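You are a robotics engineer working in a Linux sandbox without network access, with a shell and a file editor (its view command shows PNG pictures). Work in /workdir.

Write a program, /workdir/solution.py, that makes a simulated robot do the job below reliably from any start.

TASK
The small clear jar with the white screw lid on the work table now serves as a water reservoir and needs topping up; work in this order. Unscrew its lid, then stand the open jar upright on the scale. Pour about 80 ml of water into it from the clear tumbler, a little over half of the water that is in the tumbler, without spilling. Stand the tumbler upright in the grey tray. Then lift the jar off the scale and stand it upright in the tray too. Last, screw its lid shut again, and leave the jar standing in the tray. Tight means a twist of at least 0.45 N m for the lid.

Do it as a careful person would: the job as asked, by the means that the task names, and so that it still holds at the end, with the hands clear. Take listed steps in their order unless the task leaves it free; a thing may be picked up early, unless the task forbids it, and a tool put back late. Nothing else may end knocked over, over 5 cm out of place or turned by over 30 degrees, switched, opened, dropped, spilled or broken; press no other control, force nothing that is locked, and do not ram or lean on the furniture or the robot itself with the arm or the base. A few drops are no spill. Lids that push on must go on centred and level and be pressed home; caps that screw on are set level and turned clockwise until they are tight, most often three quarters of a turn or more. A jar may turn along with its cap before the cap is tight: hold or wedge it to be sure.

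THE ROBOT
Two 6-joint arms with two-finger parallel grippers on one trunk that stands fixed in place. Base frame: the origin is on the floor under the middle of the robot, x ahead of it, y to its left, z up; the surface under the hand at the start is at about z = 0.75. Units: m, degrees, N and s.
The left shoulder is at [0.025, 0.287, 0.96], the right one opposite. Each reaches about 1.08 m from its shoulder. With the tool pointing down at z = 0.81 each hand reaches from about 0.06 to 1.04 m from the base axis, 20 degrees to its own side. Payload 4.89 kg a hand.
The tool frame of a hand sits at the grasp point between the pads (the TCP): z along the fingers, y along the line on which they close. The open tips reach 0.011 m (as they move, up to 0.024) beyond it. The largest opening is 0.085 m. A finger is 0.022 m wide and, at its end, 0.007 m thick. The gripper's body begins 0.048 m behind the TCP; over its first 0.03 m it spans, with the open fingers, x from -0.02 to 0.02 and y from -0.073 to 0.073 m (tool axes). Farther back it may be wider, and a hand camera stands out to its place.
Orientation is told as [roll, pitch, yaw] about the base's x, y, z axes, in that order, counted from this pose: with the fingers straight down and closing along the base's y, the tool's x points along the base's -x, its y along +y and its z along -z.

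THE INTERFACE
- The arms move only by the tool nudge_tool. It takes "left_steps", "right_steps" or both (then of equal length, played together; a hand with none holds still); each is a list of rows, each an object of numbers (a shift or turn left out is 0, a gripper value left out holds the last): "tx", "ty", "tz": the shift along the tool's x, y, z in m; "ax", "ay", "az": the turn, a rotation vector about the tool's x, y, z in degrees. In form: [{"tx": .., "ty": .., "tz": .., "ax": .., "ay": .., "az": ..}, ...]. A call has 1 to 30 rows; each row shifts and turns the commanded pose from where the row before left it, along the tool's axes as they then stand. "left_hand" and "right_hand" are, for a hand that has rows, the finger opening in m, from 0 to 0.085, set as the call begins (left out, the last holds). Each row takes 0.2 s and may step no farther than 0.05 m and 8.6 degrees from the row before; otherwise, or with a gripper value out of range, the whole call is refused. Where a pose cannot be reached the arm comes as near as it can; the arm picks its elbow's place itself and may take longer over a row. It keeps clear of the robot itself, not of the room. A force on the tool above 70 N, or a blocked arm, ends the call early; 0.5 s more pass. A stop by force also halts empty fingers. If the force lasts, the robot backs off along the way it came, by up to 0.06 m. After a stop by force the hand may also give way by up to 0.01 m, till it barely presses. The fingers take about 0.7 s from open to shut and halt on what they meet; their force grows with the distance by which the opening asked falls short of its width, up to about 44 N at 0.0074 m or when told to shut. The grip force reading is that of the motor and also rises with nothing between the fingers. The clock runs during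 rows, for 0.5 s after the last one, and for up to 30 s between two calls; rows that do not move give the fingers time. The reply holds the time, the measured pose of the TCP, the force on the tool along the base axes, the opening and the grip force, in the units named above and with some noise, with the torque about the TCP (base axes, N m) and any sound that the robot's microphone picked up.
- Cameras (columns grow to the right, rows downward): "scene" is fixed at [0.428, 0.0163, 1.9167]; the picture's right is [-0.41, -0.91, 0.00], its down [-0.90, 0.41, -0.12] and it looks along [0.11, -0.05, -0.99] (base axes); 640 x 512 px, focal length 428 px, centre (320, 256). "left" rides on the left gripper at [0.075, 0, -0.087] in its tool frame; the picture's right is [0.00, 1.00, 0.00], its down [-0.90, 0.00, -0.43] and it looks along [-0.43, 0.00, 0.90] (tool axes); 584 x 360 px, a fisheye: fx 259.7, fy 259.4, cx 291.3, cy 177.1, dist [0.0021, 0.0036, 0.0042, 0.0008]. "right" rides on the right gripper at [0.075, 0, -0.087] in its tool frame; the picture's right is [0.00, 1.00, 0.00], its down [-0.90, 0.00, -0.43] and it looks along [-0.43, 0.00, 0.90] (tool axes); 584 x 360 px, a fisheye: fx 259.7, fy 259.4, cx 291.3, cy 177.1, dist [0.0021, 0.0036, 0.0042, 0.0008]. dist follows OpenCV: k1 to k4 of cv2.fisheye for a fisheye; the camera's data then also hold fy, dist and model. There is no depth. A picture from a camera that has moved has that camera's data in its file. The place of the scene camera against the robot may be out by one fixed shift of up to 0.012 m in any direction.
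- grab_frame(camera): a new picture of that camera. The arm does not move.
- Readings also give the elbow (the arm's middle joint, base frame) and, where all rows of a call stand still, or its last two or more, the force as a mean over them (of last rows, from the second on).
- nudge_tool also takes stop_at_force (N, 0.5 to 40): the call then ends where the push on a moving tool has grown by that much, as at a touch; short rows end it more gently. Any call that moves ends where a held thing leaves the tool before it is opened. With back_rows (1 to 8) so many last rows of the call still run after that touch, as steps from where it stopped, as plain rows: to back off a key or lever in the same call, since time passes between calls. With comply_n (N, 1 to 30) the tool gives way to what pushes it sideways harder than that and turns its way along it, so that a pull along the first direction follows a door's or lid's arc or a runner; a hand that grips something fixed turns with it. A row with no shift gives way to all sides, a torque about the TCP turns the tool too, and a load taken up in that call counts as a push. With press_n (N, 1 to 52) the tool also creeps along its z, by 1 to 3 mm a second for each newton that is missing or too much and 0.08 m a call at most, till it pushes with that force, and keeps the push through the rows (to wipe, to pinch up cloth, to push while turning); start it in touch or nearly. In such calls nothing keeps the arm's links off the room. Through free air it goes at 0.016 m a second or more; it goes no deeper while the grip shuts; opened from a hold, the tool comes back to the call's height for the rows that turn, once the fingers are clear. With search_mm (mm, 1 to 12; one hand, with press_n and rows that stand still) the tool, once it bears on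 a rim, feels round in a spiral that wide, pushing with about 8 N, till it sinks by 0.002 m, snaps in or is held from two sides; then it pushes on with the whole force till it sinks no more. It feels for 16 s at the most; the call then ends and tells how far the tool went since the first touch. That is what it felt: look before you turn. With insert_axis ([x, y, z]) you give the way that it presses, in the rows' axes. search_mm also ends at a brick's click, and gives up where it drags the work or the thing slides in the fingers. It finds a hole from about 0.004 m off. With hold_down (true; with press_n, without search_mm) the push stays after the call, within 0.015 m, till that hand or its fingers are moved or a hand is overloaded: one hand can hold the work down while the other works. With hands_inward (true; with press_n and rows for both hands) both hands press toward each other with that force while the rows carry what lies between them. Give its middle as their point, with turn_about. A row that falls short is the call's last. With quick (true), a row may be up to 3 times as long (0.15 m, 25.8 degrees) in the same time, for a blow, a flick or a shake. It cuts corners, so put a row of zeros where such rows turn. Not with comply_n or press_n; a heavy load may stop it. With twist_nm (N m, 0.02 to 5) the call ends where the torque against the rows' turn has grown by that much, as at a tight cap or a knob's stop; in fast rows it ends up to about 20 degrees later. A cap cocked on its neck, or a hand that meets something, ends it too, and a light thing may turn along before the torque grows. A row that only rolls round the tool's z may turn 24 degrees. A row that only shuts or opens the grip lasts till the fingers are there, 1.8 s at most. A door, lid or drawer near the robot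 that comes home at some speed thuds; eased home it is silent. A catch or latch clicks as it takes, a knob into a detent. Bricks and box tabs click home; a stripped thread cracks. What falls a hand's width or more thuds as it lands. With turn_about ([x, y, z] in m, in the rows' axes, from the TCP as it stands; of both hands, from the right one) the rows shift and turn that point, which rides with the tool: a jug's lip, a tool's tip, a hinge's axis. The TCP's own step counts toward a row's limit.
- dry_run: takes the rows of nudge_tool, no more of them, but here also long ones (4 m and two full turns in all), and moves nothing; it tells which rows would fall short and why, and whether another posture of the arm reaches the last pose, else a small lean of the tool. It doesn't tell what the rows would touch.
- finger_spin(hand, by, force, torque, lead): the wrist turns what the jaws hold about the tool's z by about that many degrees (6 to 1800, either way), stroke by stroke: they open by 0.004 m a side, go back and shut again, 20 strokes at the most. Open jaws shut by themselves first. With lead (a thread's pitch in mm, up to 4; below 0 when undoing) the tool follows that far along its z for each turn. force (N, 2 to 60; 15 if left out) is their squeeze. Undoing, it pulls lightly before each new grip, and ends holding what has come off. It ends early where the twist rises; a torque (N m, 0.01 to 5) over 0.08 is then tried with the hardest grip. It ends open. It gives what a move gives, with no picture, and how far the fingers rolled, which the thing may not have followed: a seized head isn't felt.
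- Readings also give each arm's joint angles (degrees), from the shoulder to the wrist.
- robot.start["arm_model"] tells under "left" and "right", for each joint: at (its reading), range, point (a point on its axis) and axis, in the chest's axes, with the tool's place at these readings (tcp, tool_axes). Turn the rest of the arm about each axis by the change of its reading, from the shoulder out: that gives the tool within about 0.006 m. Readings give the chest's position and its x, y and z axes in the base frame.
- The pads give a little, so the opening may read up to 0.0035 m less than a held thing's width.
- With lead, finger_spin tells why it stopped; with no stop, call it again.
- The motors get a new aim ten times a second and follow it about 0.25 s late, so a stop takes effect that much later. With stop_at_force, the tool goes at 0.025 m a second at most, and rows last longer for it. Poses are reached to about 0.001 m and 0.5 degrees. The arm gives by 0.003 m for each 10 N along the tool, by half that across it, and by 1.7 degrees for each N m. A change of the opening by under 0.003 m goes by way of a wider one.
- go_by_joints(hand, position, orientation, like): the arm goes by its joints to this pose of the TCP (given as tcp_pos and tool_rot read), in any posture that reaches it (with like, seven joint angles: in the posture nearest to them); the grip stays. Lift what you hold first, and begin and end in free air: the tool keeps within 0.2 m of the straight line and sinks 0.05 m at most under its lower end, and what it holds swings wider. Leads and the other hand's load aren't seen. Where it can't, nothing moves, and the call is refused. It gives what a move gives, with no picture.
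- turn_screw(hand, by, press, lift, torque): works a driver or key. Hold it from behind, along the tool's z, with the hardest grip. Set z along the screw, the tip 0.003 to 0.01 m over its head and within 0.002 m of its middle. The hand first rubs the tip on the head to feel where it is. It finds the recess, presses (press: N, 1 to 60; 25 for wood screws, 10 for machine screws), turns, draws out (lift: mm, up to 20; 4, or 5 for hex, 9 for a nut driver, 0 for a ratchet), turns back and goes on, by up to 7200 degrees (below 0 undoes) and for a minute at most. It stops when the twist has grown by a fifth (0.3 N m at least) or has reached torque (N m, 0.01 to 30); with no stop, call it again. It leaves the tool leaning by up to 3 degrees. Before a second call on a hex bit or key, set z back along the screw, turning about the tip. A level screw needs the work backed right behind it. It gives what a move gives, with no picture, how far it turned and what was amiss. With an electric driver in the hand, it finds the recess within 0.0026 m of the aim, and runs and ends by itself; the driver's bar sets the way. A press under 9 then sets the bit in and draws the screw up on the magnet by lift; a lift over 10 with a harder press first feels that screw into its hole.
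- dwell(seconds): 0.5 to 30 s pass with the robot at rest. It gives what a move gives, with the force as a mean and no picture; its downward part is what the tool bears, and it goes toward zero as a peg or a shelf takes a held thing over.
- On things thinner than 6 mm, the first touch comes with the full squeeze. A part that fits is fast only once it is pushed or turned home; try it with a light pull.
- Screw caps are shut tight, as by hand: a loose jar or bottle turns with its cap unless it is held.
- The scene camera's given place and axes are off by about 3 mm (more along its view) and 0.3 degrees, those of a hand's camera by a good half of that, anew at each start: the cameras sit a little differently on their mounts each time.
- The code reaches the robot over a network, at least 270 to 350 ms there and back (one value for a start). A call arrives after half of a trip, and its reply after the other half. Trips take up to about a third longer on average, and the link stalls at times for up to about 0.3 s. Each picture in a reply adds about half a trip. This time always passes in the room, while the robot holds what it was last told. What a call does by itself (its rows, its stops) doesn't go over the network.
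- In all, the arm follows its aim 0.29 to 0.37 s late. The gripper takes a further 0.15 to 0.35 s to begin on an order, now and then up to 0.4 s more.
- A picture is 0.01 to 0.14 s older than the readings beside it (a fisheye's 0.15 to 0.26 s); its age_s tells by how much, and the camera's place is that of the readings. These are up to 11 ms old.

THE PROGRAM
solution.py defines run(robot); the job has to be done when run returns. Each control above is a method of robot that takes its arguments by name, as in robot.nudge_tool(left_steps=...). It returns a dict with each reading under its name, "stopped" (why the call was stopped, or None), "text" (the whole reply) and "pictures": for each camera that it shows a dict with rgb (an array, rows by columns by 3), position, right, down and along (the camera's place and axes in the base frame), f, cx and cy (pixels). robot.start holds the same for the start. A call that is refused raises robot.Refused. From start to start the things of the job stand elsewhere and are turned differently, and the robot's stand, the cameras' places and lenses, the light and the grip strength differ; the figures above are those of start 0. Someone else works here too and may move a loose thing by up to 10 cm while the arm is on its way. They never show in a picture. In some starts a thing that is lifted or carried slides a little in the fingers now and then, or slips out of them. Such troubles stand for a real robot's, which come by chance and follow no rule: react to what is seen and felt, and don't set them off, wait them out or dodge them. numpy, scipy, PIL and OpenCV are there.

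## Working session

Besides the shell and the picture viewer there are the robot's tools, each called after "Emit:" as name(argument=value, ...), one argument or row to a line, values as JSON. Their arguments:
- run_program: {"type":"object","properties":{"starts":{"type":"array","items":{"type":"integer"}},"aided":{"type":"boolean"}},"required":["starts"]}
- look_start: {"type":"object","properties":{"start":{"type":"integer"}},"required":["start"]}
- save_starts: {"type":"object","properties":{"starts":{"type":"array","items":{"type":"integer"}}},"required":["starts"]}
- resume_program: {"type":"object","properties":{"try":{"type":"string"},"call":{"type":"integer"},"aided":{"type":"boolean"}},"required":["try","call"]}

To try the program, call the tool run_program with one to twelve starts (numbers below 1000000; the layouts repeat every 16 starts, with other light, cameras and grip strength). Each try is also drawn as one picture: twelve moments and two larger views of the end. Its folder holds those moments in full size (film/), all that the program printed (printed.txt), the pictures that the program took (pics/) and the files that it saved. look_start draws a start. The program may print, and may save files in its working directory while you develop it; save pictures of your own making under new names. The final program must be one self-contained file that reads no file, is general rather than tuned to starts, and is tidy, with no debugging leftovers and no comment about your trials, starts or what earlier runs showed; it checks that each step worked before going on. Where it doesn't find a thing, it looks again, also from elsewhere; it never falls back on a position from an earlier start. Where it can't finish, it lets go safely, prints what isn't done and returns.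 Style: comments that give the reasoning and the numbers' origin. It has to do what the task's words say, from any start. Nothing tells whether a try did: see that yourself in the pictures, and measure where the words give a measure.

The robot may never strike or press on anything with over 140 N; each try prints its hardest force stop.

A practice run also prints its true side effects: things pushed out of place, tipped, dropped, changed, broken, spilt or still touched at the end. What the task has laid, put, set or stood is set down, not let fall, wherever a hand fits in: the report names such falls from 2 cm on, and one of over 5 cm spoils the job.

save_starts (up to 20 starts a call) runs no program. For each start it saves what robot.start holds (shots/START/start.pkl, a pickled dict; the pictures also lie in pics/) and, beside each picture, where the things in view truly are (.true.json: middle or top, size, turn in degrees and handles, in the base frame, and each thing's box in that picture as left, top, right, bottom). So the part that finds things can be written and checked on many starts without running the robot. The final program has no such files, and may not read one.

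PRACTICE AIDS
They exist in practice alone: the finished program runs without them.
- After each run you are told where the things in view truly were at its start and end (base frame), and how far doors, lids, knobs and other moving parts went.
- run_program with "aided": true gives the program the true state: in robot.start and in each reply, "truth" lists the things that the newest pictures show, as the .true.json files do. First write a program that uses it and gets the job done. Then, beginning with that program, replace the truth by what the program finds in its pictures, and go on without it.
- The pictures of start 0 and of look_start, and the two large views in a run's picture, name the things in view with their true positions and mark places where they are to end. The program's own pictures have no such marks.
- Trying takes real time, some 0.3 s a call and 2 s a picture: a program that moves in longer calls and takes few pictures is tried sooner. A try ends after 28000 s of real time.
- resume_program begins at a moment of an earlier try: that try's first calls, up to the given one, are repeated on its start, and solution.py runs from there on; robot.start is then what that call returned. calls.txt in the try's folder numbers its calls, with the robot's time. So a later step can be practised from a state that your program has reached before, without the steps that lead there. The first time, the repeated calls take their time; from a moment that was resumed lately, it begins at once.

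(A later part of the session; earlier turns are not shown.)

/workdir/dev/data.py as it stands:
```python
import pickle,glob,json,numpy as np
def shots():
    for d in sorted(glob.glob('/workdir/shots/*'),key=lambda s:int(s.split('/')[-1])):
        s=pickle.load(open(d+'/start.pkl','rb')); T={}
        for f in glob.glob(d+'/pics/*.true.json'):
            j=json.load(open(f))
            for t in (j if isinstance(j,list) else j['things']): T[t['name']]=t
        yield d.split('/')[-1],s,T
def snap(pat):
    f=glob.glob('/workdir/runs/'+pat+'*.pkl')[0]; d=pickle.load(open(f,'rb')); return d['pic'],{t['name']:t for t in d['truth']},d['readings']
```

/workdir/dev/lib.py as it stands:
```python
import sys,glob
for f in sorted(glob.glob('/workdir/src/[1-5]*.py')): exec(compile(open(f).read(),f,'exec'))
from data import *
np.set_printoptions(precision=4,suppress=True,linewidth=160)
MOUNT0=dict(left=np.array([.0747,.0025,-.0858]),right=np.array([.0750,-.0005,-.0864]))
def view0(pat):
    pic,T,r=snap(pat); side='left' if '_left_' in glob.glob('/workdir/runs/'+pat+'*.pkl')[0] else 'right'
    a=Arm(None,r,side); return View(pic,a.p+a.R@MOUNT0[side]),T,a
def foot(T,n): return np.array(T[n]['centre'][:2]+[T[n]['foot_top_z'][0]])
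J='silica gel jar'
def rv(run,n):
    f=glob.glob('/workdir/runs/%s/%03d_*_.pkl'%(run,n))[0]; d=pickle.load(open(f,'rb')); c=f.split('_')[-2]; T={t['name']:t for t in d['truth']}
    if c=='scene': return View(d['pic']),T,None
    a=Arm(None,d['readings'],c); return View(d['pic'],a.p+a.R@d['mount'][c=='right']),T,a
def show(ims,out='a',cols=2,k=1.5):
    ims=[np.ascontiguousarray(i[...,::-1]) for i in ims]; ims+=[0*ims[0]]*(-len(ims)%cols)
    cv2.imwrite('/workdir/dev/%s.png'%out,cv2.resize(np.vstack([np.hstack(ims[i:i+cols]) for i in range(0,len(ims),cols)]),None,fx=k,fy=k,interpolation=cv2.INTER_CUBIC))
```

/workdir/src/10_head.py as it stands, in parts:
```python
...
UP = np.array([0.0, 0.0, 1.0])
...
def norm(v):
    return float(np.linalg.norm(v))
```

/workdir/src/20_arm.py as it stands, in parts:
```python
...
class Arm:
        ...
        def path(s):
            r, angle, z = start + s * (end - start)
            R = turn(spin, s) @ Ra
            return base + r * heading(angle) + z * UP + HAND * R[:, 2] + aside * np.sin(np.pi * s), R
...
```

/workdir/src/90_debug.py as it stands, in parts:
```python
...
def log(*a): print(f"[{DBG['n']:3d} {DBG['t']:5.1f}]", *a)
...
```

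```bash
cd /workdir; for s in 3 6 7; do echo "#### $s"; sed -n '/===== shut_jar/,$p' runs/019_start$s/printed.txt | cut -c1-190 | head -48; done
```

```text
#### 3
[159 371.6] ===== shut_jar
[159 371.6] planned_strokes (0, -115, 60) cpu 0.4
[160 371.6] PIC right
[160 371.6] lid_on_jar (None, 'jar', [0.9111, 0.1851, 0.754]) cpu 0.6
[160 371.6] choose_grip ('lid', 0, 0) cpu 0.5
[161 377.5]   L 10  p [0.4777, 0.2799, 0.8712] w 0.0851 F [0.0, 0.1, 0.3] Tz 0.01  
[162 377.5] PIC left
[162 377.5] sight ('lid', True, [0.4782, 0.2787, 0.75], [(0.46, [0.4782, 0.2786]), (0.46, [0.4782, 0.2787])]) cpu 0.5
[163 380.3]   L 4  p [0.4785, 0.2795, 0.8018] w 0.0851 F [-0.5, -1.0, -0.9] Tz 0.04  
[164 380.3] PIC left
[164 380.3] sight ('lid', True, [0.4782, 0.2785, 0.75], [(0.42, [0.4782, 0.2785]), (0.42, [0.4781, 0.2785])]) cpu 0.5
[165 384.1]   L 9 {'stop_at_force': 5} p [0.4781, 0.276, 0.7736] w 0.0851 F [-0.1, -0.2, 0.3] Tz 0.01  
[166 384.1] PIC left
[166 384.1] sight ('lid', True, [0.4783, 0.2791, 0.75], [(0.37, [0.4783, 0.2791]), (0.37, [0.4783, 0.2791])]) cpu 0.4
[167 386.4]   L 2  p [0.4788, 0.2791, 0.7715] w 0.0851 F [1.2, 0.6, 0.5] Tz 0.0  
[168 388.8]   L 1 {'left_hand': 0.0} p [0.4787, 0.2791, 0.7715] w 0.0611 F [0.4, 0.3, 0.0] Tz 0.01  
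[169 388.8] PIC right
[169 388.8] sight ('jar', True, [0.9111, 0.185, 0.754], [(0.38, [0.9111, 0.185]), (0.38, [0.9111, 0.1851])]) cpu 0.6
[170 392.2]   R 1 {'right_hand': 0.0} p [0.9062, 0.1829, 0.8315] w 0.0711 F [0.0, -0.2, 0.4] Tz 0.0  
[171 397.7]   L 22  p [0.9117, 0.186, 0.9128] w 0.0611 F [0.4, 0.5, 0.3] Tz 0.02  
[172 397.7] PIC left
[172 397.7] search_held (0.29, 'foot', [0.911, 0.1844, 0.8618], 'shift', [-0.0006, -0.0013, -0.0295], 'lean', [-7.9, -14.0]) cpu 0.5
[173 397.7] PIC right
[173 397.7] search_held (0.4, 'foot', [0.9096, 0.1844, 0.7538], 'shift', [-0.0013, -0.0007, -0.0002], 'lean', [0.7, 0.4]) cpu 0.6
[174 401.9]   L 5  p [0.9155, 0.197, 0.9227] w 0.0611 F [-0.2, -0.3, -0.2] Tz 0.01  
[175 403.1]   L 2  p [0.9153, 0.1993, 0.9226] w 0.0611 F [0.1, 0.3, -0.5] Tz -0.01  
[176 404.4]   L 2  p [0.9153, 0.1993, 0.9226] w 0.0611 F [0.2, 1.1, -0.1] Tz 0.0  
[177 405.7]   L 2  p [0.9155, 0.1993, 0.9238] w 0.0611 F [0.2, -0.6, 0.2] Tz 0.03  
[178 407.0]   L 2  p [0.9154, 0.1992, 0.9238] w 0.0611 F [-0.7, 0.3, 0.1] Tz 0.0  
[179 411.7]   L 19 {'stop_at_force': 4} p [0.9149, 0.1992, 0.9032] w 0.0611 F [0.8, 0.7, 0.4] Tz 0.02  
[179 411.7] lay_lid_on [-0.0033, -0.0001, 0.1009] cpu 1.6
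[180 413.3]   L 17 {'twist_nm': 0.25} p [0.9147, 0.1993, 0.9014] w 0.0611 F [-0.1, 0.4, 0.6] Tz -0.02  
[181 414.6]   L 17 {'twist_nm': 0.25} p [0.9139, 0.1996, 0.9012] w 0.0611 F [0.2, 0.2, -0.4] Tz -0.01  
[182 415.9]   L 16 {'twist_nm': 0.25} p [0.9132, 0.1997, 0.9014] w 0.0611 F [0.6, -1.0, -0.1] Tz 0.0  
[183 417.2]   L 16 {'twist_nm': 0.25} p [0.9118, 0.1996, 0.9007] w 0.0611 F [0.2, 0.1, 0.3] Tz -0.01  
[184 418.5]   L 16 {'twist_nm': 0.25} p [0.9109, 0.1999, 0.9009] w 0.0611 F [0.1, 0.2, 0.1] Tz 0.0  
[185 419.8]   L 16 {'twist_nm': 0.25} p [0.9098, 0.1991, 0.9004] w 0.0611 F [-0.4, 0.2, -0.2] Tz -0.01  
[186 421.1]   L 29 {'twist_nm': 0.25} p [0.9087, 0.1994, 0.8997] w 0.0611 F [-0.5, 0.2, -0.8] Tz 0.0  
[187 422.4]   L 29 {'twist_nm': 0.25} p [0.9076, 0.1996, 0.8996] w 0.0611 F [-0.4, 0.9, -1.4] Tz 0.01  
[188 423.7]   L 29 {'twist_nm': 0.25} p [0.9067, 0.2003, 0.8998] w 0.0611 F [-0.4, -0.3, -0.6] Tz 0.01  
[189 425.0]   L 28 {'twist_nm': 0.25} p [0.9062, 0.2012, 0.8996] w 0.0611 F [-0.4, 0.4, 0.1] Tz 0.01  
[190 426.3]   L 28 {'twist_nm': 0.25} p [0.9053, 0.2014, 0.8991] w 0.0611 F [0.7, -0.1, -0.1] Tz -0.03  
[191 427.6]   L 28 {'twist_nm': 0.25} p [0.9053, 0.2022, 0.8988] w 0.0611 F [0.5, 0.6, 1.4] Tz 0.01  
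[192 429.0]   L 27 {'twist_nm': 0.25} p [0.9051, 0.203, 0.8986] w 0.0611 F [1.3, 1.0, 1.6] Tz -0.01  
[193 430.3]   L 27 {'twist_nm': 0.25} p [0.9044, 0.2035, 0.8986] w 0.0611 F [1.2, 1.5, 2.7] Tz -0.01  
[194 431.6]   L 27 {'twist_nm': 0.25} p [0.9039, 0.2042, 0.8984] w 0.0611 F [0.7, 0.5, 2.3] Tz 0.02  
[195 432.9]   L 26 {'twist_nm': 0.25} p [0.9028, 0.2048, 0.8988] w 0.0611 F [0.8, 0.8, 2.6] Tz -0.02  
[196 434.2]   L 26 {'twist_nm': 0.25} p [0.9023, 0.2053, 0.8986] w 0.0611 F [0.9, 0.6, 4.1] Tz 0.06  
#### 6
[ 89 242.8] ===== shut_jar
[ 89 242.8] planned_strokes (0, -115, 60) cpu 0.5
[ 90 242.8] PIC right
[ 90 242.8] lid_on_jar (None, 'jar', [0.9052, 0.147, 0.754]) cpu 0.6
[ 90 242.8] choose_grip ('lid', 0, -10) cpu 0.4
[ 91 249.5]   L 12  p [0.4782, 0.1981, 0.8711] w 0.0851 F [0.7, -0.8, 0.0] Tz -0.02  
[ 92 249.5] PIC left
[ 92 249.5] sight ('lid', True, [0.4787, 0.1992, 0.75], [(0.43, [0.4787, 0.1992]), (0.43, [0.4787, 0.1992])]) cpu 0.4
[ 93 252.3]   L 4  p [0.4787, 0.2006, 0.8023] w 0.0851 F [0.1, -0.1, -0.1] Tz 0.02  
[ 94 252.3] PIC left
[ 94 252.3] sight ('lid', True, [0.479, 0.1992, 0.75], [(0.38, [0.479, 0.1992]), (0.38, [0.479, 0.1992])]) cpu 0.4
[ 95 256.1]   L 9 {'stop_at_force': 5} p [0.4798, 0.1996, 0.7709] w 0.0851 F [-0.4, 0.0, -0.5] Tz 0.02  
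[ 96 256.1] PIC left
[ 96 256.1] sight ('lid', True, [0.4789, 0.1997, 0.75], [(0.28, [0.4789, 0.1997]), (0.28, [0.479, 0.2002])]) cpu 0.5
[ 97 259.6]   L 1 {'left_hand': 0.0} p [0.4798, 0.1995, 0.7712] w 0.0603 F [-0.7, -1.0, -0.1] Tz 0.0  
[ 98 259.6] PIC right
[ 98 259.6] sight ('jar', True, [0.9052, 0.1468, 0.754], [(0.43, [0.9052, 0.1468]), (0.43, [0.9052, 0.1468])]) cpu 0.6
[ 99 263.1]   R 1 {'right_hand': 0.0} p [0.9, 0.1434, 0.8337] w 0.0692 F [1.0, 0.2, 0.7] Tz 0.01  
[100 269.1]   L 24  p [0.905, 0.1449, 0.9143] w 0.0602 F [0.5, -0.4, 0.0] Tz 0.01  
[101 269.1] PIC left
[101 269.1] search_held (0.24, 'foot', [0.9046, 0.1439, 0.8679], 'shift', [-0.0001, -0.0003, -0.0252], 'lean', [-8.7, -15.1]) cpu 0.6
[102 269.1] PIC right
[102 269.1] search_held (0.42, 'foot', [0.9044, 0.1462, 0.7542], 'shift', [-0.0009, -0.0005, 0.0002], 'lean', [0.3, 0.2]) cpu 0.6
[103 273.3]   L 5  p [0.9096, 0.1576, 0.9181] w 0.0602 F [-0.1, 0.0, -0.1] Tz 0.0  
[104 274.7]   L 2  p [0.9087, 0.1588, 0.9188] w 0.0602 F [0.3, -0.2, 0.7] Tz -0.01  
[105 276.0]   L 2  p [0.9084, 0.1596, 0.9191] w 0.0602 F [-0.4, -0.8, -0.2] Tz -0.01  
[106 277.5]   L 2  p [0.9085, 0.1597, 0.9181] w 0.0602 F [-0.5, 0.4, 1.0] Tz -0.03  
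[107 278.8]   L 2  p [0.9073, 0.1608, 0.9191] w 0.0602 F [-0.4, -0.2, -0.1] Tz -0.06  
[108 283.6]   L 19 {'stop_at_force': 4} p [0.9084, 0.1601, 0.8991] w 0.0602 F [-0.4, 0.8, -0.3] Tz 0.03  
[108 283.6] lay_lid_on [-0.0035, 0.0004, 0.1008] cpu 1.8
[109 285.2]   L 17 {'twist_nm': 0.25} p [0.9063, 0.16, 0.8987] w 0.0602 F [-0.7, -0.1, 0.0] Tz 0.03  
[110 286.5]   L 17 {'twist_nm': 0.25} p [0.9054, 0.1598, 0.898] w 0.0602 F [0.2, -0.9, -0.1] Tz 0.03  
[111 287.9]   L 16 {'twist_nm': 0.25} p [0.904, 0.1602, 0.8977] w 0.0602 F [-0.4, 0.2, 0.0] Tz 0.01  
[112 289.2]   L 16 {'twist_nm': 0.25} p [0.9033, 0.1612, 0.8971] w 0.0602 F [-1.3, 0.1, 0.0] Tz -0.01  
[113 290.6]   L 16 {'twist_nm': 0.25} p [0.9025, 0.161, 0.8962] w 0.0602 F [-0.7, -0.9, 0.0] Tz -0.01  
[114 291.9]   L 16 {'twist_nm': 0.25} p [0.9011, 0.1615, 0.897] w 0.0602 F [-0.6, 0.0, -0.8] Tz 0.03  
[115 293.3]   L 29 {'twist_nm': 0.25} p [0.9006, 0.1612, 0.8971] w 0.0602 F [-0.1, 0.1, -0.8] Tz 0.0  
[116 294.6]   L 29 {'twist_nm': 0.25} p [0.8992, 0.1625, 0.8972] w 0.0602 F [0.5, -0.7, 0.5] Tz 0.02  
[117 296.0]   L 29 {'twist_nm': 0.25} p [0.898, 0.1633, 0.8963] w 0.0602 F [0.1, 1.1, 0.6] Tz 0.05  
[118 297.4]   L 28 {'twist_nm': 0.25} p [0.8974, 0.1633, 0.895] w 0.0602 F [0.2, -1.6, 0.9] Tz 0.01  
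[119 298.7]   L 28 {'twist_nm': 0.25} p [0.8966, 0.1643, 0.8951] w 0.0602 F [0.5, 0.5, -0.2] Tz 0.01  
[120 300.1]   L 28 {'twist_nm': 0.25} p [0.8954, 0.1643, 0.8944] w 0.0602 F [0.6, 0.1, 0.5] Tz 0.0  
[121 301.5]   L 27 {'twist_nm': 0.25} p [0.8949, 0.1646, 0.8942] w 0.0602 F [0.2, 0.2, 0.4] Tz 0.0  
[122 302.9]   L 27 {'twist_nm': 0.25} p [0.8936, 0.1652, 0.894] w 0.0602 F [-0.1, 0.2, -1.0] Tz 0.0  
[123 304.3]   L 27 {'twist_nm': 0.25} p [0.8937, 0.1666, 0.893] w 0.0602 F [-0.3, -0.5, -1.1] Tz 0.01  
[124 305.6]   L 26 {'twist_nm': 0.25} p [0.8925, 0.1663, 0.8928] w 0.0602 F [0.5, -0.7, 0.2] Tz 0.01  
[125 307.0]   L 26 {'twist_nm': 0.25} p [0.8916, 0.1675, 0.8926] w 0.0602 F [-0.3, -0.6, -0.1] Tz 0.01  
[126 308.4]   L 26 {'twist_nm': 0.25} p [0.8915, 0.1685, 0.8924] w 0.0602 F [0.0, 0.2, 0.7] Tz 0.02  
#### 7
[104 274.4] ===== shut_jar
[104 274.4] planned_strokes (0, -115, 60) cpu 0.4
[105 274.4] PIC right
[105 274.4] lid_on_jar (None, 'jar', [0.9047, 0.193, 0.754]) cpu 0.5
[105 274.4] choose_grip ('lid', 0, -10) cpu 0.5
[106 280.8]   L 11  p [0.4776, 0.2201, 0.8723] w 0.0848 F [0.0, -0.8, 1.1] Tz 0.02  
[107 280.8] PIC left
[107 280.8] sight ('lid', True, [0.4788, 0.2197, 0.75], [(0.44, [0.479, 0.2196]), (0.45, [0.4788, 0.2197])]) cpu 0.4
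[108 283.6]   L 4  p [0.4781, 0.2191, 0.8014] w 0.0848 F [0.1, -0.5, -0.3] Tz 0.03  
[109 283.6] PIC left
[109 283.6] sight ('lid', True, [0.4794, 0.2198, 0.75], [(0.45, [0.4794, 0.2198]), (0.45, [0.4794, 0.2198])]) cpu 0.4
[110 287.3]   L 8 {'stop_at_force': 5} p [0.4809, 0.2187, 0.7703] w 0.0848 F [-0.2, 1.0, -0.6] Tz -0.01  
[111 287.3] PIC left
[111 287.3] sight ('lid', True, [0.4792, 0.2198, 0.75], [(0.34, [0.4792, 0.2198]), (0.34, [0.4793, 0.2198])]) cpu 0.5
[112 289.9]   L 2  p [0.4793, 0.2196, 0.7716] w 0.0848 F [0.0, 0.2, 0.2] Tz 0.02  
[113 292.4]   L 1 {'left_hand': 0.0} p [0.4794, 0.2197, 0.7716] w 0.0613 F [-0.5, 0.2, -0.3] Tz -0.02  
[114 292.4] PIC right
[114 292.4] sight ('jar', True, [0.9048, 0.1932, 0.754], [(0.37, [0.9048, 0.1932]), (0.37, [0.9048, 0.1932])]) cpu 0.6
[115 295.9]   R 1 {'right_hand': 0.0} p [0.8989, 0.1903, 0.8315] w 0.0716 F [0.5, -0.4, 0.1] Tz 0.02  
[116 301.6]   L 22  p [0.9043, 0.1943, 0.9175] w 0.0613 F [1.0, -0.6, -0.3] Tz 0.04  
[117 301.6] PIC left
[117 301.6] search_held (0.31, 'foot', [0.9037, 0.1929, 0.8635], 'shift', [-0.0006, -0.0012, -0.0324], 'lean', [-8.0, -13.5]) cpu 0.5
[118 301.6] PIC right
[118 301.6] search_held (0.33, 'foot', [0.9062, 0.1948, 0.7522], 'shift', [0.0018, 0.001, -0.0018], 'lean', [0.0, -0.0]) cpu 0.7
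[119 306.1]   L 5  p [0.9131, 0.2101, 0.9237] w 0.0613 F [0.2, 0.5, 0.1] Tz -0.03  
[120 307.5]   L 2  p [0.9128, 0.2097, 0.9235] w 0.0613 F [0.2, 0.5, -0.6] Tz 0.04  
[121 309.1]   L 2  p [0.913, 0.2081, 0.9254] w 0.0613 F [0.4, 0.2, -0.6] Tz 0.03  
[122 310.4]   L 2  p [0.913, 0.2081, 0.9254] w 0.0613 F [0.8, -0.4, 0.2] Tz -0.02  
[123 312.0]   L 2  p [0.9125, 0.2097, 0.9253] w 0.0613 F [0.4, 0.8, -0.1] Tz -0.02  
[124 316.8]   L 19 {'stop_at_force': 4} p [0.9132, 0.2089, 0.906] w 0.0613 F [-0.4, -0.1, 0.0] Tz 0.02  
[124 316.8] lay_lid_on [-0.0009, -0.0001, 0.1022] cpu 1.7
[125 318.4]   L 17 {'twist_nm': 0.25} p [0.9116, 0.2085, 0.9048] w 0.0613 F [1.4, -0.2, -0.8] Tz -0.03  
[126 319.7]   L 17 {'twist_nm': 0.25} p [0.9107, 0.2091, 0.9047] w 0.0613 F [0.4, -1.2, -0.5] Tz -0.01  
[127 321.1]   L 16 {'twist_nm': 0.25} p [0.9093, 0.2086, 0.9044] w 0.0613 F [0.2, 0.1, -1.0] Tz -0.01  
[128 322.5]   L 16 {'twist_nm': 0.25} p [0.9092, 0.2083, 0.9044] w 0.0613 F [0.5, -0.9, -0.5] Tz -0.04  
[129 323.9]   L 16 {'twist_nm': 0.25} p [0.9079, 0.2093, 0.9041] w 0.0613 F [-0.5, 0.4, 0.0] Tz 0.0  
[130 325.2]   L 16 {'twist_nm': 0.25} p [0.907, 0.2096, 0.9039] w 0.0613 F [-0.6, -0.2, -0.4] Tz 0.02  
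[131 326.6]   L 29 {'twist_nm': 0.25} p [0.906, 0.209, 0.9035] w 0.0613 F [0.2, 0.7, -0.1] Tz 0.01  
[132 328.1]   L 29 {'twist_nm': 0.25} p [0.9049, 0.2096, 0.9032] w 0.0613 F [-0.4, 0.0, -0.4] Tz 0.02  
[133 329.4]   L 29 {'twist_nm': 0.25} p [0.9039, 0.2101, 0.9032] w 0.0613 F [0.0, -0.3, -0.4] Tz 0.02  
[134 330.8]   L 28 {'twist_nm': 0.25} p [0.9028, 0.2095, 0.9022] w 0.0613 F [0.1, 0.0, -0.1] Tz 0.03  
[135 332.2]   L 28 {'twist_nm': 0.25} p [0.9017, 0.2099, 0.9021] w 0.0613 F [0.2, 0.3, 0.1] Tz -0.01  
[136 333.6]   L 28 {'twist_nm': 0.25} p [0.9012, 0.2102, 0.9018] w 0.0613 F [0.5, 0.7, 0.2] Tz -0.03  
[137 335.0]   L 27 {'twist_nm': 0.25} p [0.9005, 0.211, 0.9017] w 0.0613 F [0.0, -0.5, -0.1] Tz -0.02  
[138 336.4]   L 27 {'twist_nm': 0.25} p [0.8997, 0.2115, 0.9015] w 0.0613 F [0.2, 0.2, -0.2] Tz 0.0  
[139 337.9]   L 27 {'twist_nm': 0.25} p [0.8989, 0.2119, 0.9015] w 0.0613 F [-0.9, 0.0, 0.7] Tz 0.01  
[140 339.3]   L 26 {'twist_nm': 0.25} p [0.8978, 0.2124, 0.9002] w 0.0613 F [0.0, 0.1, 0.4] Tz -0.03  
[141 340.7]   L 26 {'twist_nm': 0.25} p [0.8974, 0.2126, 0.9007] w 0.0613 F [-0.2, 0.5, -0.3] Tz 0.0  
```

```bash
cd /workdir; grep -H "search_held\|slipped\|Poured\|Stopped" runs/019_*/printed.txt | sed 's/runs.019_//; s/.printed.txt//; s/search_held//; s/cpu.*//' | cut -c1-150; cd dev; python - <<'E'
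from lib import *
ims=[]
for r,n in(('019_start3',172),('019_start6',101),('019_start5',95),('019_start11',14)):
    v,T,a=rv(r,n); ims.append(v.picture['rgb'])
show(ims,k=1.3)
E
```

```text
start1:[ 12  42.0]  (0.33, 'foot', [0.5123, -0.1105, 0.7895], 'shift', [-0.0276, -0.0106, 0.002], 'lean', [16.1, 6.3]) 
start1:[ 46 123.9]  (0.25, 'foot', [0.4803, 0.2584, 0.7889], 'shift', [-0.001, -0.0004, 0.0003], 'lean', [1.2, 0.6]) 
start1:[ 55 147.7]  (0.45, 'foot', [0.7255, 0.1101, 0.7868], 'shift', [-0.0007, -0.0004, -0.0001], 'lean', [0.6, 0.3]) 
start1:[ 75 192.0]  (0.34, 'foot', [0.7171, 0.2477, 0.7888], 'shift', [0.0033, -0.0023, 0.0004], 'lean', [-1.8, 1.5]) 
start1:Poured 78 ml of 80.
start1:[ 82 215.1]  (0.29, 'foot', [0.9262, 0.3082, 0.7863], 'shift', [-0.0, -0.0, 0.0001], 'lean', [0.0, 0.1]) 
start1:[ 99 259.0]  (0.45, 'foot', [0.9053, 0.1929, 0.7854], 'shift', [-0.0004, -0.0002, -0.0004], 'lean', [0.5, 0.3]) 
start1:[116 294.8]  (0.27, 'foot', [0.9051, 0.1965, 0.8934], 'shift', [0.0003, 0.0005, -0.0007], 'lean', [-0.3, -0.1]) 
start1:[117 294.8]  (0.42, 'foot', [0.9032, 0.1933, 0.754], 'shift', [-0.0015, -0.0009, 0.0], 'lean', [0.7, 0.4]) 
start10:[ 32  92.4]  (0.3, 'foot', [0.4769, 0.1976, 0.7854], 'shift', [-0.0007, 0.0001, -0.0015], 'lean', [-0.7, -0.1]) 
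start10:[ 42 117.2]  (0.41, 'foot', [0.7779, 0.0179, 0.784], 'shift', [-0.0014, -0.0005, -0.0001], 'lean', [0.9, 0.2]) 
start10:[ 63 163.6]  (0.29, 'foot', [0.7715, 0.1526, 0.7843], 'shift', [0.0038, -0.0026, -0.0002], 'lean', [-2.5, 1.8]) 
start10:Poured 78 ml of 80.
start10:[ 71 187.8]  (0.27, 'foot', [0.9699, 0.2016, 0.7857], 'shift', [0.0022, -0.0002, -0.0], 'lean', [-1.2, 0.3]) 
start10:[ 89 231.5]  (0.43, 'foot', [0.9536, 0.0932, 0.786], 'shift', [-0.0013, -0.0013, -0.0004], 'lean', [1.1, 0.9]) 
start10:[106 267.3]  (0.34, 'foot', [0.9586, 0.0941, 0.8909], 'shift', [0.003, 0.0011, -0.0007], 'lean', [-0.0, -0.1]) 
start10:[107 267.3]  (0.38, 'foot', [0.9534, 0.0908, 0.7537], 'shift', [-0.0014, -0.0014, -0.0003], 'lean', [0.8, 0.8]) 
start11:[ 14  45.7]  (0.29, 'foot', [0.5011, -0.1162, 0.799], 'shift', [-0.0394, -0.0151, 0.0119], 'lean', [21.3, 8.3]) 
start11:Stopped: row 1 steps farther than a row can; nothing moved. Not done: unscrew the lid, stand the jar on the scale, pour the water, stand the t
start12:[ 18  55.3]  (0.33, 'foot', [0.5164, -0.1089, 0.7849], 'shift', [-0.0239, -0.0092, -0.0024], 'lean', [14.8, 5.7]) 
start12:[ 49 131.5]  (0.31, 'foot', [0.4788, 0.1996, 0.7893], 'shift', [0.0005, -0.0001, 0.0003], 'lean', [0.3, -0.3]) 
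start12:[ 58 155.4]  (0.38, 'foot', [0.7249, 0.0595, 0.7869], 'shift', [-0.0029, -0.0015, -0.0012], 'lean', [0.9, 0.6]) 
start12:[ 77 198.7]  (0.36, 'foot', [0.7174, 0.1993, 0.787], 'shift', [0.0018, -0.0012, -0.0001], 'lean', [-1.0, 0.8]) 
start12:Poured 77 ml of 80.
start12:[ 85 223.0]  (0.29, 'foot', [0.9107, 0.2533, 0.7879], 'shift', [-0.0001, 0.0, 0.0001], 'lean', [-0.1, 0.0]) 
start12:[101 264.4]  (0.45, 'foot', [0.9063, 0.1431, 0.787], 'shift', [-0.0012, -0.0007, -0.0006], 'lean', [0.8, 0.4]) 
start12:[118 299.6]  (0.27, 'foot', [0.9108, 0.1448, 0.8929], 'shift', [0.0008, 0.0013, -0.0008], 'lean', [-0.3, -0.8]) 
start12:[119 299.6]  (0.42, 'foot', [0.907, 0.1438, 0.7534], 'shift', [-0.0013, -0.0008, -0.0006], 'lean', [0.8, 0.5]) 
start15:[ 35 108.6]  (0.36, 'foot', [0.4784, 0.2407, 0.793], 'shift', [-0.0002, 0.0, 0.0022], 'lean', [-0.2, -0.3]) 
start15:[ 45 137.0]  (0.39, 'foot', [0.7772, 0.0585, 0.7872], 'shift', [-0.0007, -0.0003, -0.001], 'lean', [0.3, 0.1]) 
start15:[ 64 181.5]  (0.31, 'foot', [0.7648, 0.1991, 0.7874], 'shift', [0.0018, -0.0013, 0.0003], 'lean', [-0.6, 0.3]) 
start15:Poured 82 ml of 80.
start15:[ 72 207.6]  (0.24, 'foot', [0.9607, 0.2532, 0.7896], 'shift', [-0.0012, 0.0001, 0.0001], 'lean', [1.0, 0.2]) 
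start15:The jar slipped; taking it again.
start15:[116 312.4]  (0.43, 'foot', [0.9605, 0.1496, 0.7844], 'shift', [0.004, 0.0034, -0.0044], 'lean', [0.3, 0.3]) 
start15:[121 321.9]  (0.45, 'foot', [0.9531, 0.1443, 0.7877], 'shift', [-0.0013, -0.0011, 0.0002], 'lean', [0.8, 0.9]) 
start15:[124 328.3]  (0.42, 'foot', [0.9543, 0.1457, 0.7882], 'shift', [-0.0011, -0.0009, 0.0], 'lean', [0.7, 0.4]) 
start15:Stopped: the jar did not come to stand. Not done: stand the jar in the tray, screw the lid shut, leave the jar in the tray.
start2:[ 13  45.8]  (0.32, 'foot', [0.5101, -0.1116, 0.7918], 'shift', [-0.0298, -0.0115, 0.004], 'lean', [17.2, 6.7]) 
start2:[ 45 128.7]  (0.44, 'foot', [0.4778, 0.2005, 0.7877], 'shift', [-0.0017, 0.0008, -0.0005], 'lean', [-0.4, 0.2]) 
start2:[ 55 155.4]  (0.37, 'foot', [0.7259, 0.011, 0.7884], 'shift', [-0.0003, -0.0001, -0.0004], 'lean', [0.4, 0.1]) 
start2:[ 74 198.0]  (0.35, 'foot', [0.7192, 0.1469, 0.7868], 'shift', [0.0048, -0.0034, -0.0], 'lean', [-2.7, 1.8]) 
start2:Poured 77 ml of 80.
start2:[ 82 224.5]  (0.28, 'foot', [0.9068, 0.2062, 0.7875], 'shift', [-0.0017, 0.0002, -0.0007], 'lean', [0.7, 0.0]) 
start2:[ 98 267.1]  (0.43, 'foot', [0.9057, 0.0967, 0.7864], 'shift', [-0.0002, -0.0002, -0.0007], 'lean', [0.6, 0.4]) 
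start2:[115 304.2]  (0.31, 'foot', [0.9061, 0.0947, 0.8941], 'shift', [0.001, 0.0006, 0.0001], 'lean', [0.5, 0.1]) 
start2:[116 304.2]  (0.4, 'foot', [0.9052, 0.0949, 0.7537], 'shift', [-0.0009, -0.0009, -0.0003], 'lean', [0.6, 0.6]) 
start3:[ 14  45.2]  (0.31, 'foot', [0.5031, -0.1141, 0.7909], 'shift', [-0.0359, -0.0139, 0.0046], 'lean', [18.5, 7.1]) 
start3:[ 47 125.1]  (0.38, 'foot', [0.4785, 0.2796, 0.7876], 'shift', [-0.0004, 0.0001, -0.0003], 'lean', [1.4, -0.1]) 
start3:[ 56 148.6]  (0.24, 'foot', [0.711, 0.0541, 0.7723], 'shift', [-0.0163, -0.0083, -0.0168], 'lean', [-2.6, -1.1]) 
start3:The jar slipped; taking it again.
start3:[ 69 172.2]  (0.39, 'foot', [0.7268, 0.0608, 0.7875], 'shift', [-0.0007, -0.0004, -0.0005], 'lean', [0.9, 0.5]) 
start3:[ 93 220.9]  (0.13, 'foot', [0.6858, 0.2201, 0.7796], 'shift', [-0.029, 0.0201, -0.0082], 'lean', [9.7, -6.9]) 
start3:The tumbler slipped; taking it again.
start3:[124 284.9]  (0.23, 'foot', [0.7413, 0.1844, 0.7929], 'shift', [0.0032, -0.0023, 0.005], 'lean', [-2.2, 1.5]) 
start3:[136 316.5]  (0.32, 'foot', [0.9191, 0.297, 0.7878], 'shift', [0.0042, 0.0, 0.0004], 'lean', [-2.5, -0.2]) 
start3:[154 362.1]  (0.41, 'foot', [0.9115, 0.1837, 0.7892], 'shift', [-0.0008, -0.0005, -0.0003], 'lean', [1.1, 0.4]) 
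start3:[172 397.7]  (0.29, 'foot', [0.911, 0.1844, 0.8618], 'shift', [-0.0006, -0.0013, -0.0295], 'lean', [-7.9, -14.0]) 
start3:[173 397.7]  (0.4, 'foot', [0.9096, 0.1844, 0.7538], 'shift', [-0.0013, -0.0007, -0.0002], 'lean', [0.7, 0.4]) 
start3:Stopped: the lid is not to be seen on the jar. Not done: screw the lid shut, leave the jar in the tray.
start4:[ 25  83.5]  (0.33, 'foot', [0.4778, 0.1996, 0.7885], 'shift', [-0.001, 0.0002, 0.0005], 'lean', [0.6, 0.1]) 
start4:[ 35 109.8]  (0.38, 'foot', [0.725, 0.0097, 0.7869], 'shift', [-0.0011, -0.0007, -0.0011], 'lean', [-0.0, 0.1]) 
start4:[ 58 158.5]  (0.07, 'foot', [0.7107, 0.1513, 0.7847], 'shift', [-0.0028, 0.0019, -0.0062], 'lean', [3.3, -2.7]) 
start4:The tumbler slipped; taking it again.
start4:[ 82 207.6]  (0.18, 'foot', [0.7471, 0.1391, 0.7571], 'shift', [0.0022, -0.0014, -0.0325], 'lean', [-3.2, 2.3]) 
start4:[ 94 240.4]  (0.2, 'foot', [0.9229, 0.1555, 0.7797], 'shift', [-0.0002, 0.0, -0.0096], 'lean', [0.9, 0.2]) 
start4:The jar slipped; taking it again.
start4:[126 315.6]  (0.38, 'foot', [0.9337, 0.0461, 0.7847], 'shift', [0.0004, 0.0003, -0.0037], 'lean', [1.3, 1.5]) 
start4:[130 323.0]  (0.41, 'foot', [0.9344, 0.048, 0.7863], 'shift', [0.0015, 0.0015, -0.0014], 'lean', [0.1, 0.3]) 
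start4:[134 330.5]  (0.4, 'foot', [0.9334, 0.0455, 0.7878], 'shift', [-0.0004, -0.0004, 0.0003], 'lean', [-0.1, 0.1]) 
start4:Stopped: the jar did not come to stand. Not done: stand the jar in the tray, screw the lid shut, leave the jar in the tray.
start5:[ 27  83.9]  (0.36, 'foot', [0.479, 0.2004, 0.7885], 'shift', [-0.0002, 0.0, -0.0004], 'lean', [-0.1, -0.3]) 
start5:[ 36 108.6]  (0.36, 'foot', [0.7262, 0.0588, 0.7883], 'shift', [-0.001, -0.0016, -0.0001], 'lean', [0.7, 0.6]) 
start5:[ 55 149.6]  (0.37, 'foot', [0.7165, 0.1976, 0.7891], 'shift', [0.0021, -0.0014, 0.0], 'lean', [-1.3, 0.9]) 
start5:Poured 78 ml of 80.
start5:[ 62 173.1]  (0.3, 'foot', [0.9105, 0.2519, 0.7869], 'shift', [-0.0001, 0.0, -0.0001], 'lean', [-0.1, 0.4]) 
start5:[ 79 216.2]  (0.42, 'foot', [0.9032, 0.1453, 0.7876], 'shift', [-0.0013, -0.0008, -0.0], 'lean', [0.8, 0.5]) 
start5:[ 95 249.6]  (0.27, 'foot', [0.9051, 0.1467, 0.8946], 'shift', [0.0003, 0.0005, -0.001], 'lean', [-0.5, -0.7]) 
start5:[ 96 249.6]  (0.41, 'foot', [0.9029, 0.1446, 0.7538], 'shift', [-0.0021, -0.0012, -0.0002], 'lean', [0.8, 0.5]) 
start6:[ 13  42.1]  (0.37, 'foot', [0.5394, -0.1, 0.7889], 'shift', [0.0002, 0.0001, 0.0002], 'lean', [-0.4, -0.2]) 
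start6:[ 33  99.2]  (0.34, 'foot', [0.4794, 0.1999, 0.7888], 'shift', [-0.0008, 0.0001, 0.0007], 'lean', [1.1, -0.3]) 
start6:[ 42 123.7]  (0.44, 'foot', [0.7231, 0.0644, 0.7875], 'shift', [0.0001, 0.0001, -0.0009], 'lean', [0.4, 0.4]) 
start6:[ 62 167.8]  (0.39, 'foot', [0.7089, 0.2051, 0.7883], 'shift', [0.0001, -0.0, 0.001], 'lean', [-0.1, 0.1]) 
start6:Poured 79 ml of 80.
start6:[ 69 192.1]  (0.32, 'foot', [0.911, 0.2558, 0.7877], 'shift', [0.0005, -0.0, -0.0], 'lean', [-0.1, -0.1]) 
start6:[ 85 234.2]  (0.41, 'foot', [0.9031, 0.1457, 0.7873], 'shift', [-0.0003, -0.0002, -0.0001], 'lean', [0.7, 0.1]) 
start6:[101 269.1]  (0.24, 'foot', [0.9046, 0.1439, 0.8679], 'shift', [-0.0001, -0.0003, -0.0252], 'lean', [-8.7, -15.1]) 
start6:[102 269.1]  (0.42, 'foot', [0.9044, 0.1462, 0.7542], 'shift', [-0.0009, -0.0005, 0.0002], 'lean', [0.3, 0.2]) 
start6:Stopped: the lid is not to be seen on the jar. Not done: screw the lid shut, leave the jar in the tray.
start7:[ 31  92.8]  (0.31, 'foot', [0.4769, 0.221, 0.7902], 'shift', [-0.0012, 0.0002, 0.0002], 'lean', [1.2, -0.3]) 
start7:[ 41 119.8]  (0.4, 'foot', [0.7249, 0.1097, 0.7875], 'shift', [-0.0012, -0.0007, -0.0005], 'lean', [0.8, 0.4]) 
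start7:[ 57 159.0]  (0.32, 'foot', [0.5132, 0.0846, 0.7899], 'shift', [-0.0072, 0.0032, 0.0017], 'lean', [5.6, -2.6]) 
start7:[ 76 197.3]  (0.32, 'foot', [0.7213, 0.2438, 0.7865], 'shift', [0.0053, -0.0038, -0.0009], 'lean', [-2.9, 1.8]) 
start7:Poured 79 ml of 80.
start7:[ 84 222.9]  (0.31, 'foot', [0.9088, 0.3016, 0.7893], 'shift', [-0.0, 0.0, 0.0013], 'lean', [-0.7, 0.3]) 
start7:[100 265.7]  (0.34, 'foot', [0.9023, 0.1916, 0.7878], 'shift', [-0.0024, -0.0014, -0.0], 'lean', [1.2, 0.6]) 
start7:[117 301.6]  (0.31, 'foot', [0.9037, 0.1929, 0.8635], 'shift', [-0.0006, -0.0012, -0.0324], 'lean', [-8.0, -13.5]) 
start7:[118 301.6]  (0.33, 'foot', [0.9062, 0.1948, 0.7522], 'shift', [0.0018, 0.001, -0.0018], 'lean', [0.0, -0.0]) 
start7:Stopped: the lid is not to be seen on the jar. Not done: screw the lid shut, leave the jar in the tray.
start9:[ 30  87.7]  (0.37, 'foot', [0.498, 0.2001, 0.788], 'shift', [-0.0012, 0.0003, 0.0004], 'lean', [0.9, -0.2]) 
start9:[ 39 111.5]  (0.41, 'foot', [0.6766, 0.0583, 0.7869], 'shift', [-0.0016, -0.0008, -0.0005], 'lean', [0.9, 0.6]) 
start9:[ 58 151.8]  (0.33, 'foot', [0.376, 0.0421, 0.7866], 'shift', [-0.0038, 0.0019, -0.0003], 'lean', [3.6, -1.6]) 
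start9:[ 76 187.9]  (0.37, 'foot', [0.664, 0.1963, 0.7889], 'shift', [0.0042, -0.003, 0.0002], 'lean', [-2.3, 1.7]) 
start9:Poured 78 ml of 80.
start9:[ 83 211.2]  (0.27, 'foot', [0.8917, 0.2104, 0.7904], 'shift', [-0.0007, 0.0001, 0.0008], 'lean', [0.2, 0.2]) 
start9:[101 256.3]  (0.45, 'foot', [0.8744, 0.0949, 0.7876], 'shift', [-0.0008, -0.0005, -0.0002], 'lean', [0.9, 0.0]) 
start9:[118 291.6]  (0.25, 'foot', [0.8734, 0.0917, 0.8934], 'shift', [0.0004, 0.0007, -0.0007], 'lean', [-0.3, -0.7]) 
start9:[119 291.6]  (0.42, 'foot', [0.8711, 0.0903, 0.7536], 'shift', [-0.0011, -0.0007, -0.0004], 'lean', [0.9, 0.4]) 
```

View /workdir/dev/a.png

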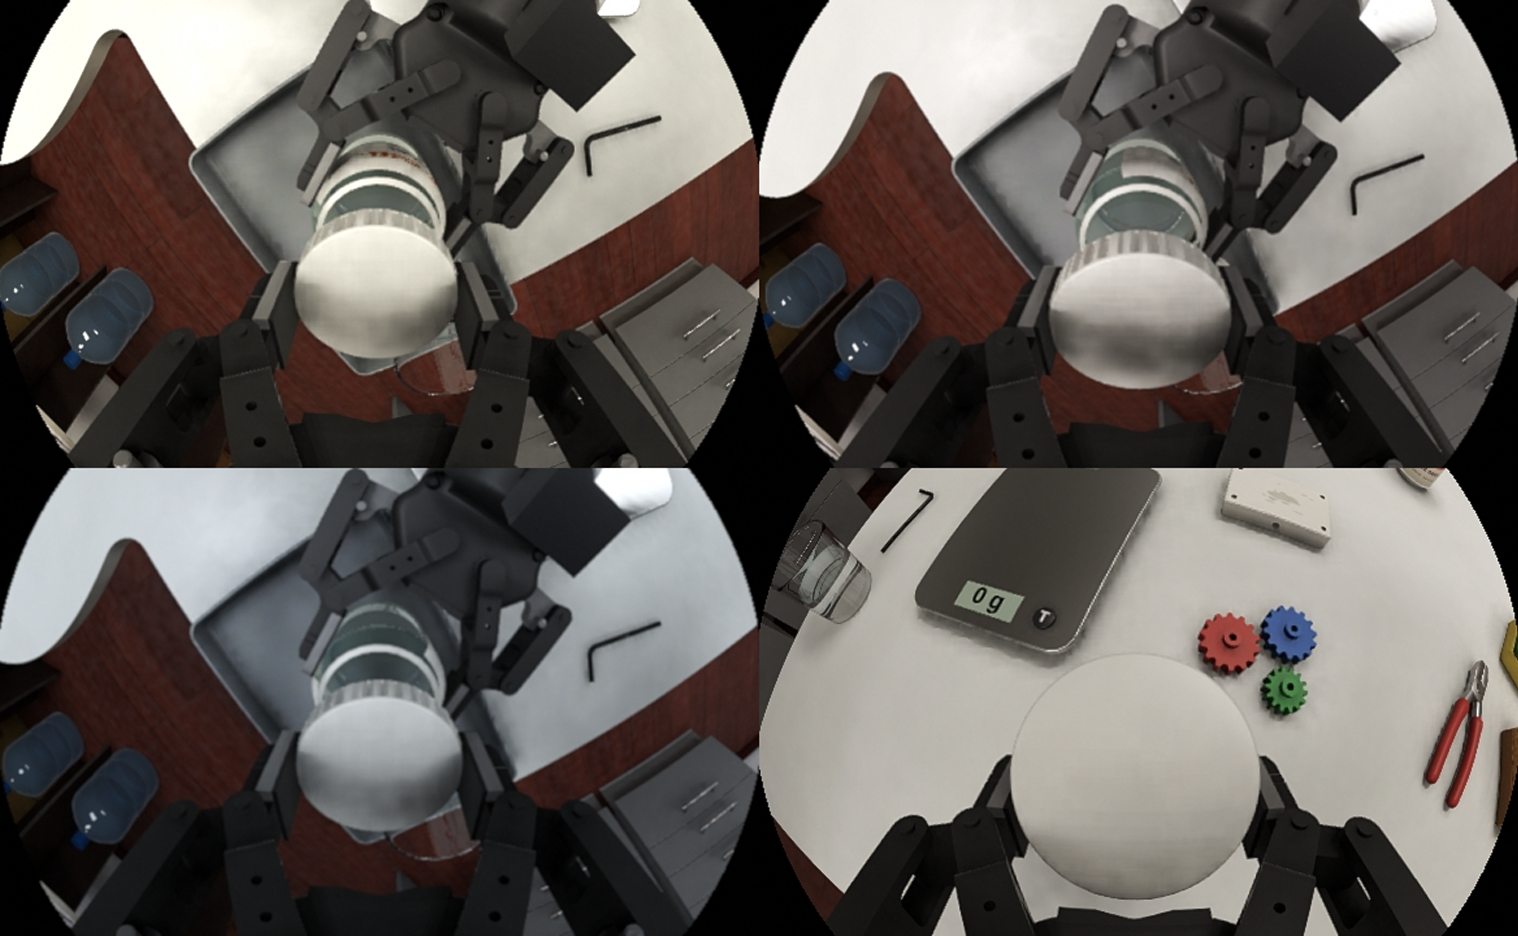

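```bash
cd /workdir/dev; python - <<'E'
from lib import *
v,T,a=rv('019_start6',101); print(T['lid']); print(T[J])
E
cat > seat.py <<'E'
from lib import *
import re,os
for run in sorted(glob.glob('/workdir/runs/'+sys.argv[1]+'*')):
    f=run+'/log.txt' if os.path.exists(run+'/log.txt') else run+'/printed.txt'
    for l in open(f):
        m=re.match(r"\[ *(\d+) .*search_held \(([\d.]+), 'foot', (\[.*?\]), 'shift', (\[.*?\]), 'lean', (\[.*?\])",l)
        if not m: continue
        n=int(m[1]); fit=np.array(eval(m[3])); prior=fit-eval(m[4]); v,T,a=rv(os.path.basename(run),n)
        c=[k for k in (J,'tumbler','lid') if k in T and (k==J)==(a.side=='right')]
        if not c: print(run[-7:],n,'no truth'); continue
        k=min(c,key=lambda k:norm(np.array(T[k]['centre'])-a.p)); t=T[k]; H={J:.118,'tumbler':.092,'lid':.015}[k]
        mid=np.array(t['centre']); ax=np.r_[np.radians(eval(m[5])),0]; ax[2]=np.sqrt(1-ax@ax)
        e0=(mid-(prior+H/2*UP))@a.R*1000; e1=(mid-(fit+H/2*ax))@a.R*1000
        if norm(e0)>2.5 or norm(e1)>2.5 or len(sys.argv)>2: print(run[-7:],n,k[:7],'score',m[2],'truth-prior',np.round(e0,1),'truth-fit',np.round(e1,1),'lean fit',m[5],{q:t[q] for q in t if 'tilt' in q or q in('foot_top_z',)})
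E
python seat.py 019
```

```text
{'name': 'lid', 'centre': [0.905, 0.145, 0.914], 'size': [0.061, 0.061, 0.015], 'yaw': -171.0, 'tilt': 1, 'foot_top_z': [0.906, 0.922]}
{'name': 'silica gel jar', 'centre': [0.905, 0.146, 0.813], 'size': [0.072, 0.072, 0.118], 'yaw': -134.0, 'tilt': 0, 'foot_top_z': [0.754, 0.872]}
_start1 12 silica  score 0.33 truth-prior [-0.4 -0.2 -0.9] truth-fit [ 9.2 -0.1  6. ] lean fit [16.1, 6.3] {'tilt': 0, 'foot_top_z': [0.787, 0.906]}
start10 63 tumbler score 0.29 truth-prior [-0.6  0.6 -0.3] truth-fit [-0.9  0.6 -2.4] lean fit [-2.5, 1.8] {'tilt': 0, 'foot_top_z': [0.784, 0.877]}
start10 106 lid score 0.34 truth-prior [-3.2 -0.2  1.6] truth-fit [-0.6 -0.2 -0.4] lean fit [-0.0, -0.1] {'tilt': 0, 'foot_top_z': [0.891, 0.906]}
start11 14 silica  score 0.29 truth-prior [1.  0.4 1. ] truth-fit [11.   0.6 18.3] lean fit [21.3, 8.3] {'tilt': 0, 'foot_top_z': [0.787, 0.906]}
start12 18 silica  score 0.33 truth-prior [0.2 0.5 0.6] truth-fit [10.4  0.5  2.9] lean fit [14.8, 5.7] {'tilt': 0, 'foot_top_z': [0.787, 0.905]}
start15 35 lid score 0.36 truth-prior [-0.4  0.3 -3.7] truth-fit [-0.6  0.4 -1.5] lean fit [-0.2, -0.3] {'tilt': 0, 'foot_top_z': [0.794, 0.81]}
start15 116 silica  score 0.43 truth-prior [-3.7 -0.   5.9] truth-fit [0.6 0.1 0.2] lean fit [0.3, 0.3] {'tilt': 0, 'foot_top_z': [0.785, 0.903]}
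_start2 13 silica  score 0.32 truth-prior [0.9 0.3 0.5] truth-fit [10.3  0.3  9.5] lean fit [17.2, 6.7] {'tilt': 0, 'foot_top_z': [0.788, 0.906]}
_start2 74 tumbler score 0.35 truth-prior [ 0.2  0.5 -0.2] truth-fit [-0.7  0.4 -3.4] lean fit [-2.7, 1.8] {'tilt': 0, 'foot_top_z': [0.787, 0.879]}
_start3 14 silica  score 0.31 truth-prior [-1.8  0.4  0.2] truth-fit [11.4  0.3 12.6] lean fit [18.5, 7.1] {'tilt': 1, 'foot_top_z': [0.784, 0.904]}
_start3 56 silica  score 0.24 truth-prior [-19.3  -2.1 -15.9] truth-fit [-2.2 -1.9  5.1] lean fit [-2.6, -1.1] {'tilt': 6, 'foot_top_z': [0.766, 0.893]}
_start3 93 tumbler score 0.13 truth-prior [-33.4  -0.1 -23.2] truth-fit [-17.5  -0.2  -1. ] lean fit [9.7, -6.9] {'tilt': 39, 'foot_top_z': [0.737, 0.879]}
_start3 124 tumbler score 0.23 truth-prior [ 4.1 -0.8 -0.6] truth-fit [-1.2 -0.8 -1. ] lean fit [-2.2, 1.5] {'tilt': 2, 'foot_top_z': [0.79, 0.886]}
_start3 172 lid score 0.29 truth-prior [-0.5 -0.2 -0.2] truth-fit [ -4.   -0.2 -30. ] lean fit [-7.9, -14.0] {'tilt': 0, 'foot_top_z': [0.891, 0.907]}
_start4 58 tumbler score 0.07 truth-prior [-27.4   0.2 -19. ] truth-fit [-21.3  -0.1 -20.8] lean fit [3.3, -2.7] {'tilt': 35, 'foot_top_z': [0.755, 0.876]}
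_start4 82 tumbler score 0.18 truth-prior [-39.    0.6   7.8] truth-fit [-7.5  0.6 -0.6] lean fit [-3.2, 2.3] {'tilt': 0, 'foot_top_z': [0.75, 0.843]}
_start4 94 tumbler score 0.2 truth-prior [-6.9  1.  -0.7] truth-fit [ 1.9  1.2 -4.4] lean fit [0.9, 0.2] {'tilt': 4, 'foot_top_z': [0.779, 0.878]}
_start4 126 silica  score 0.38 truth-prior [-4.3  0.3  5. ] truth-fit [-0.6  0.4  2.4] lean fit [1.3, 1.5] {'tilt': 1, 'foot_top_z': [0.784, 0.903]}
_start4 130 silica  score 0.41 truth-prior [ 0.3 -0.3  0.4] truth-fit [ 1.7 -0.1 -2. ] lean fit [0.1, 0.3] {'tilt': 1, 'foot_top_z': [0.787, 0.906]}
_start6 101 lid score 0.24 truth-prior [ -0.9   0.1 -13.4] truth-fit [ -3.6   0.1 -38.9] lean fit [-8.7, -15.1] {'tilt': 1, 'foot_top_z': [0.906, 0.922]}
_start7 57 tumbler score 0.32 truth-prior [0.4 0.1 0.6] truth-fit [1.4 0.1 3.7] lean fit [5.6, -2.6] {'tilt': 0, 'foot_top_z': [0.788, 0.88]}
_start7 76 tumbler score 0.32 truth-prior [-0.1 -0.1  1.2] truth-fit [-0.2 -0.3 -2.7] lean fit [-2.9, 1.8] {'tilt': 0, 'foot_top_z': [0.787, 0.879]}
_start7 100 silica  score 0.34 truth-prior [0.2 0.7 1.1] truth-fit [0.3 0.6 2.5] lean fit [1.2, 0.6] {'tilt': 0, 'foot_top_z': [0.787, 0.906]}
_start7 117 lid score 0.31 truth-prior [-1.1 -0.2  0.4] truth-fit [ -4.4  -0.2 -32.3] lean fit [-8.0, -13.5] {'tilt': 0, 'foot_top_z': [0.896, 0.911]}
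_start9 76 tumbler score 0.37 truth-prior [0.4 0.1 0.2] truth-fit [-0.6  0.1 -2.5] lean fit [-2.3, 1.7] {'tilt': 0, 'foot_top_z': [0.789, 0.881]}
```

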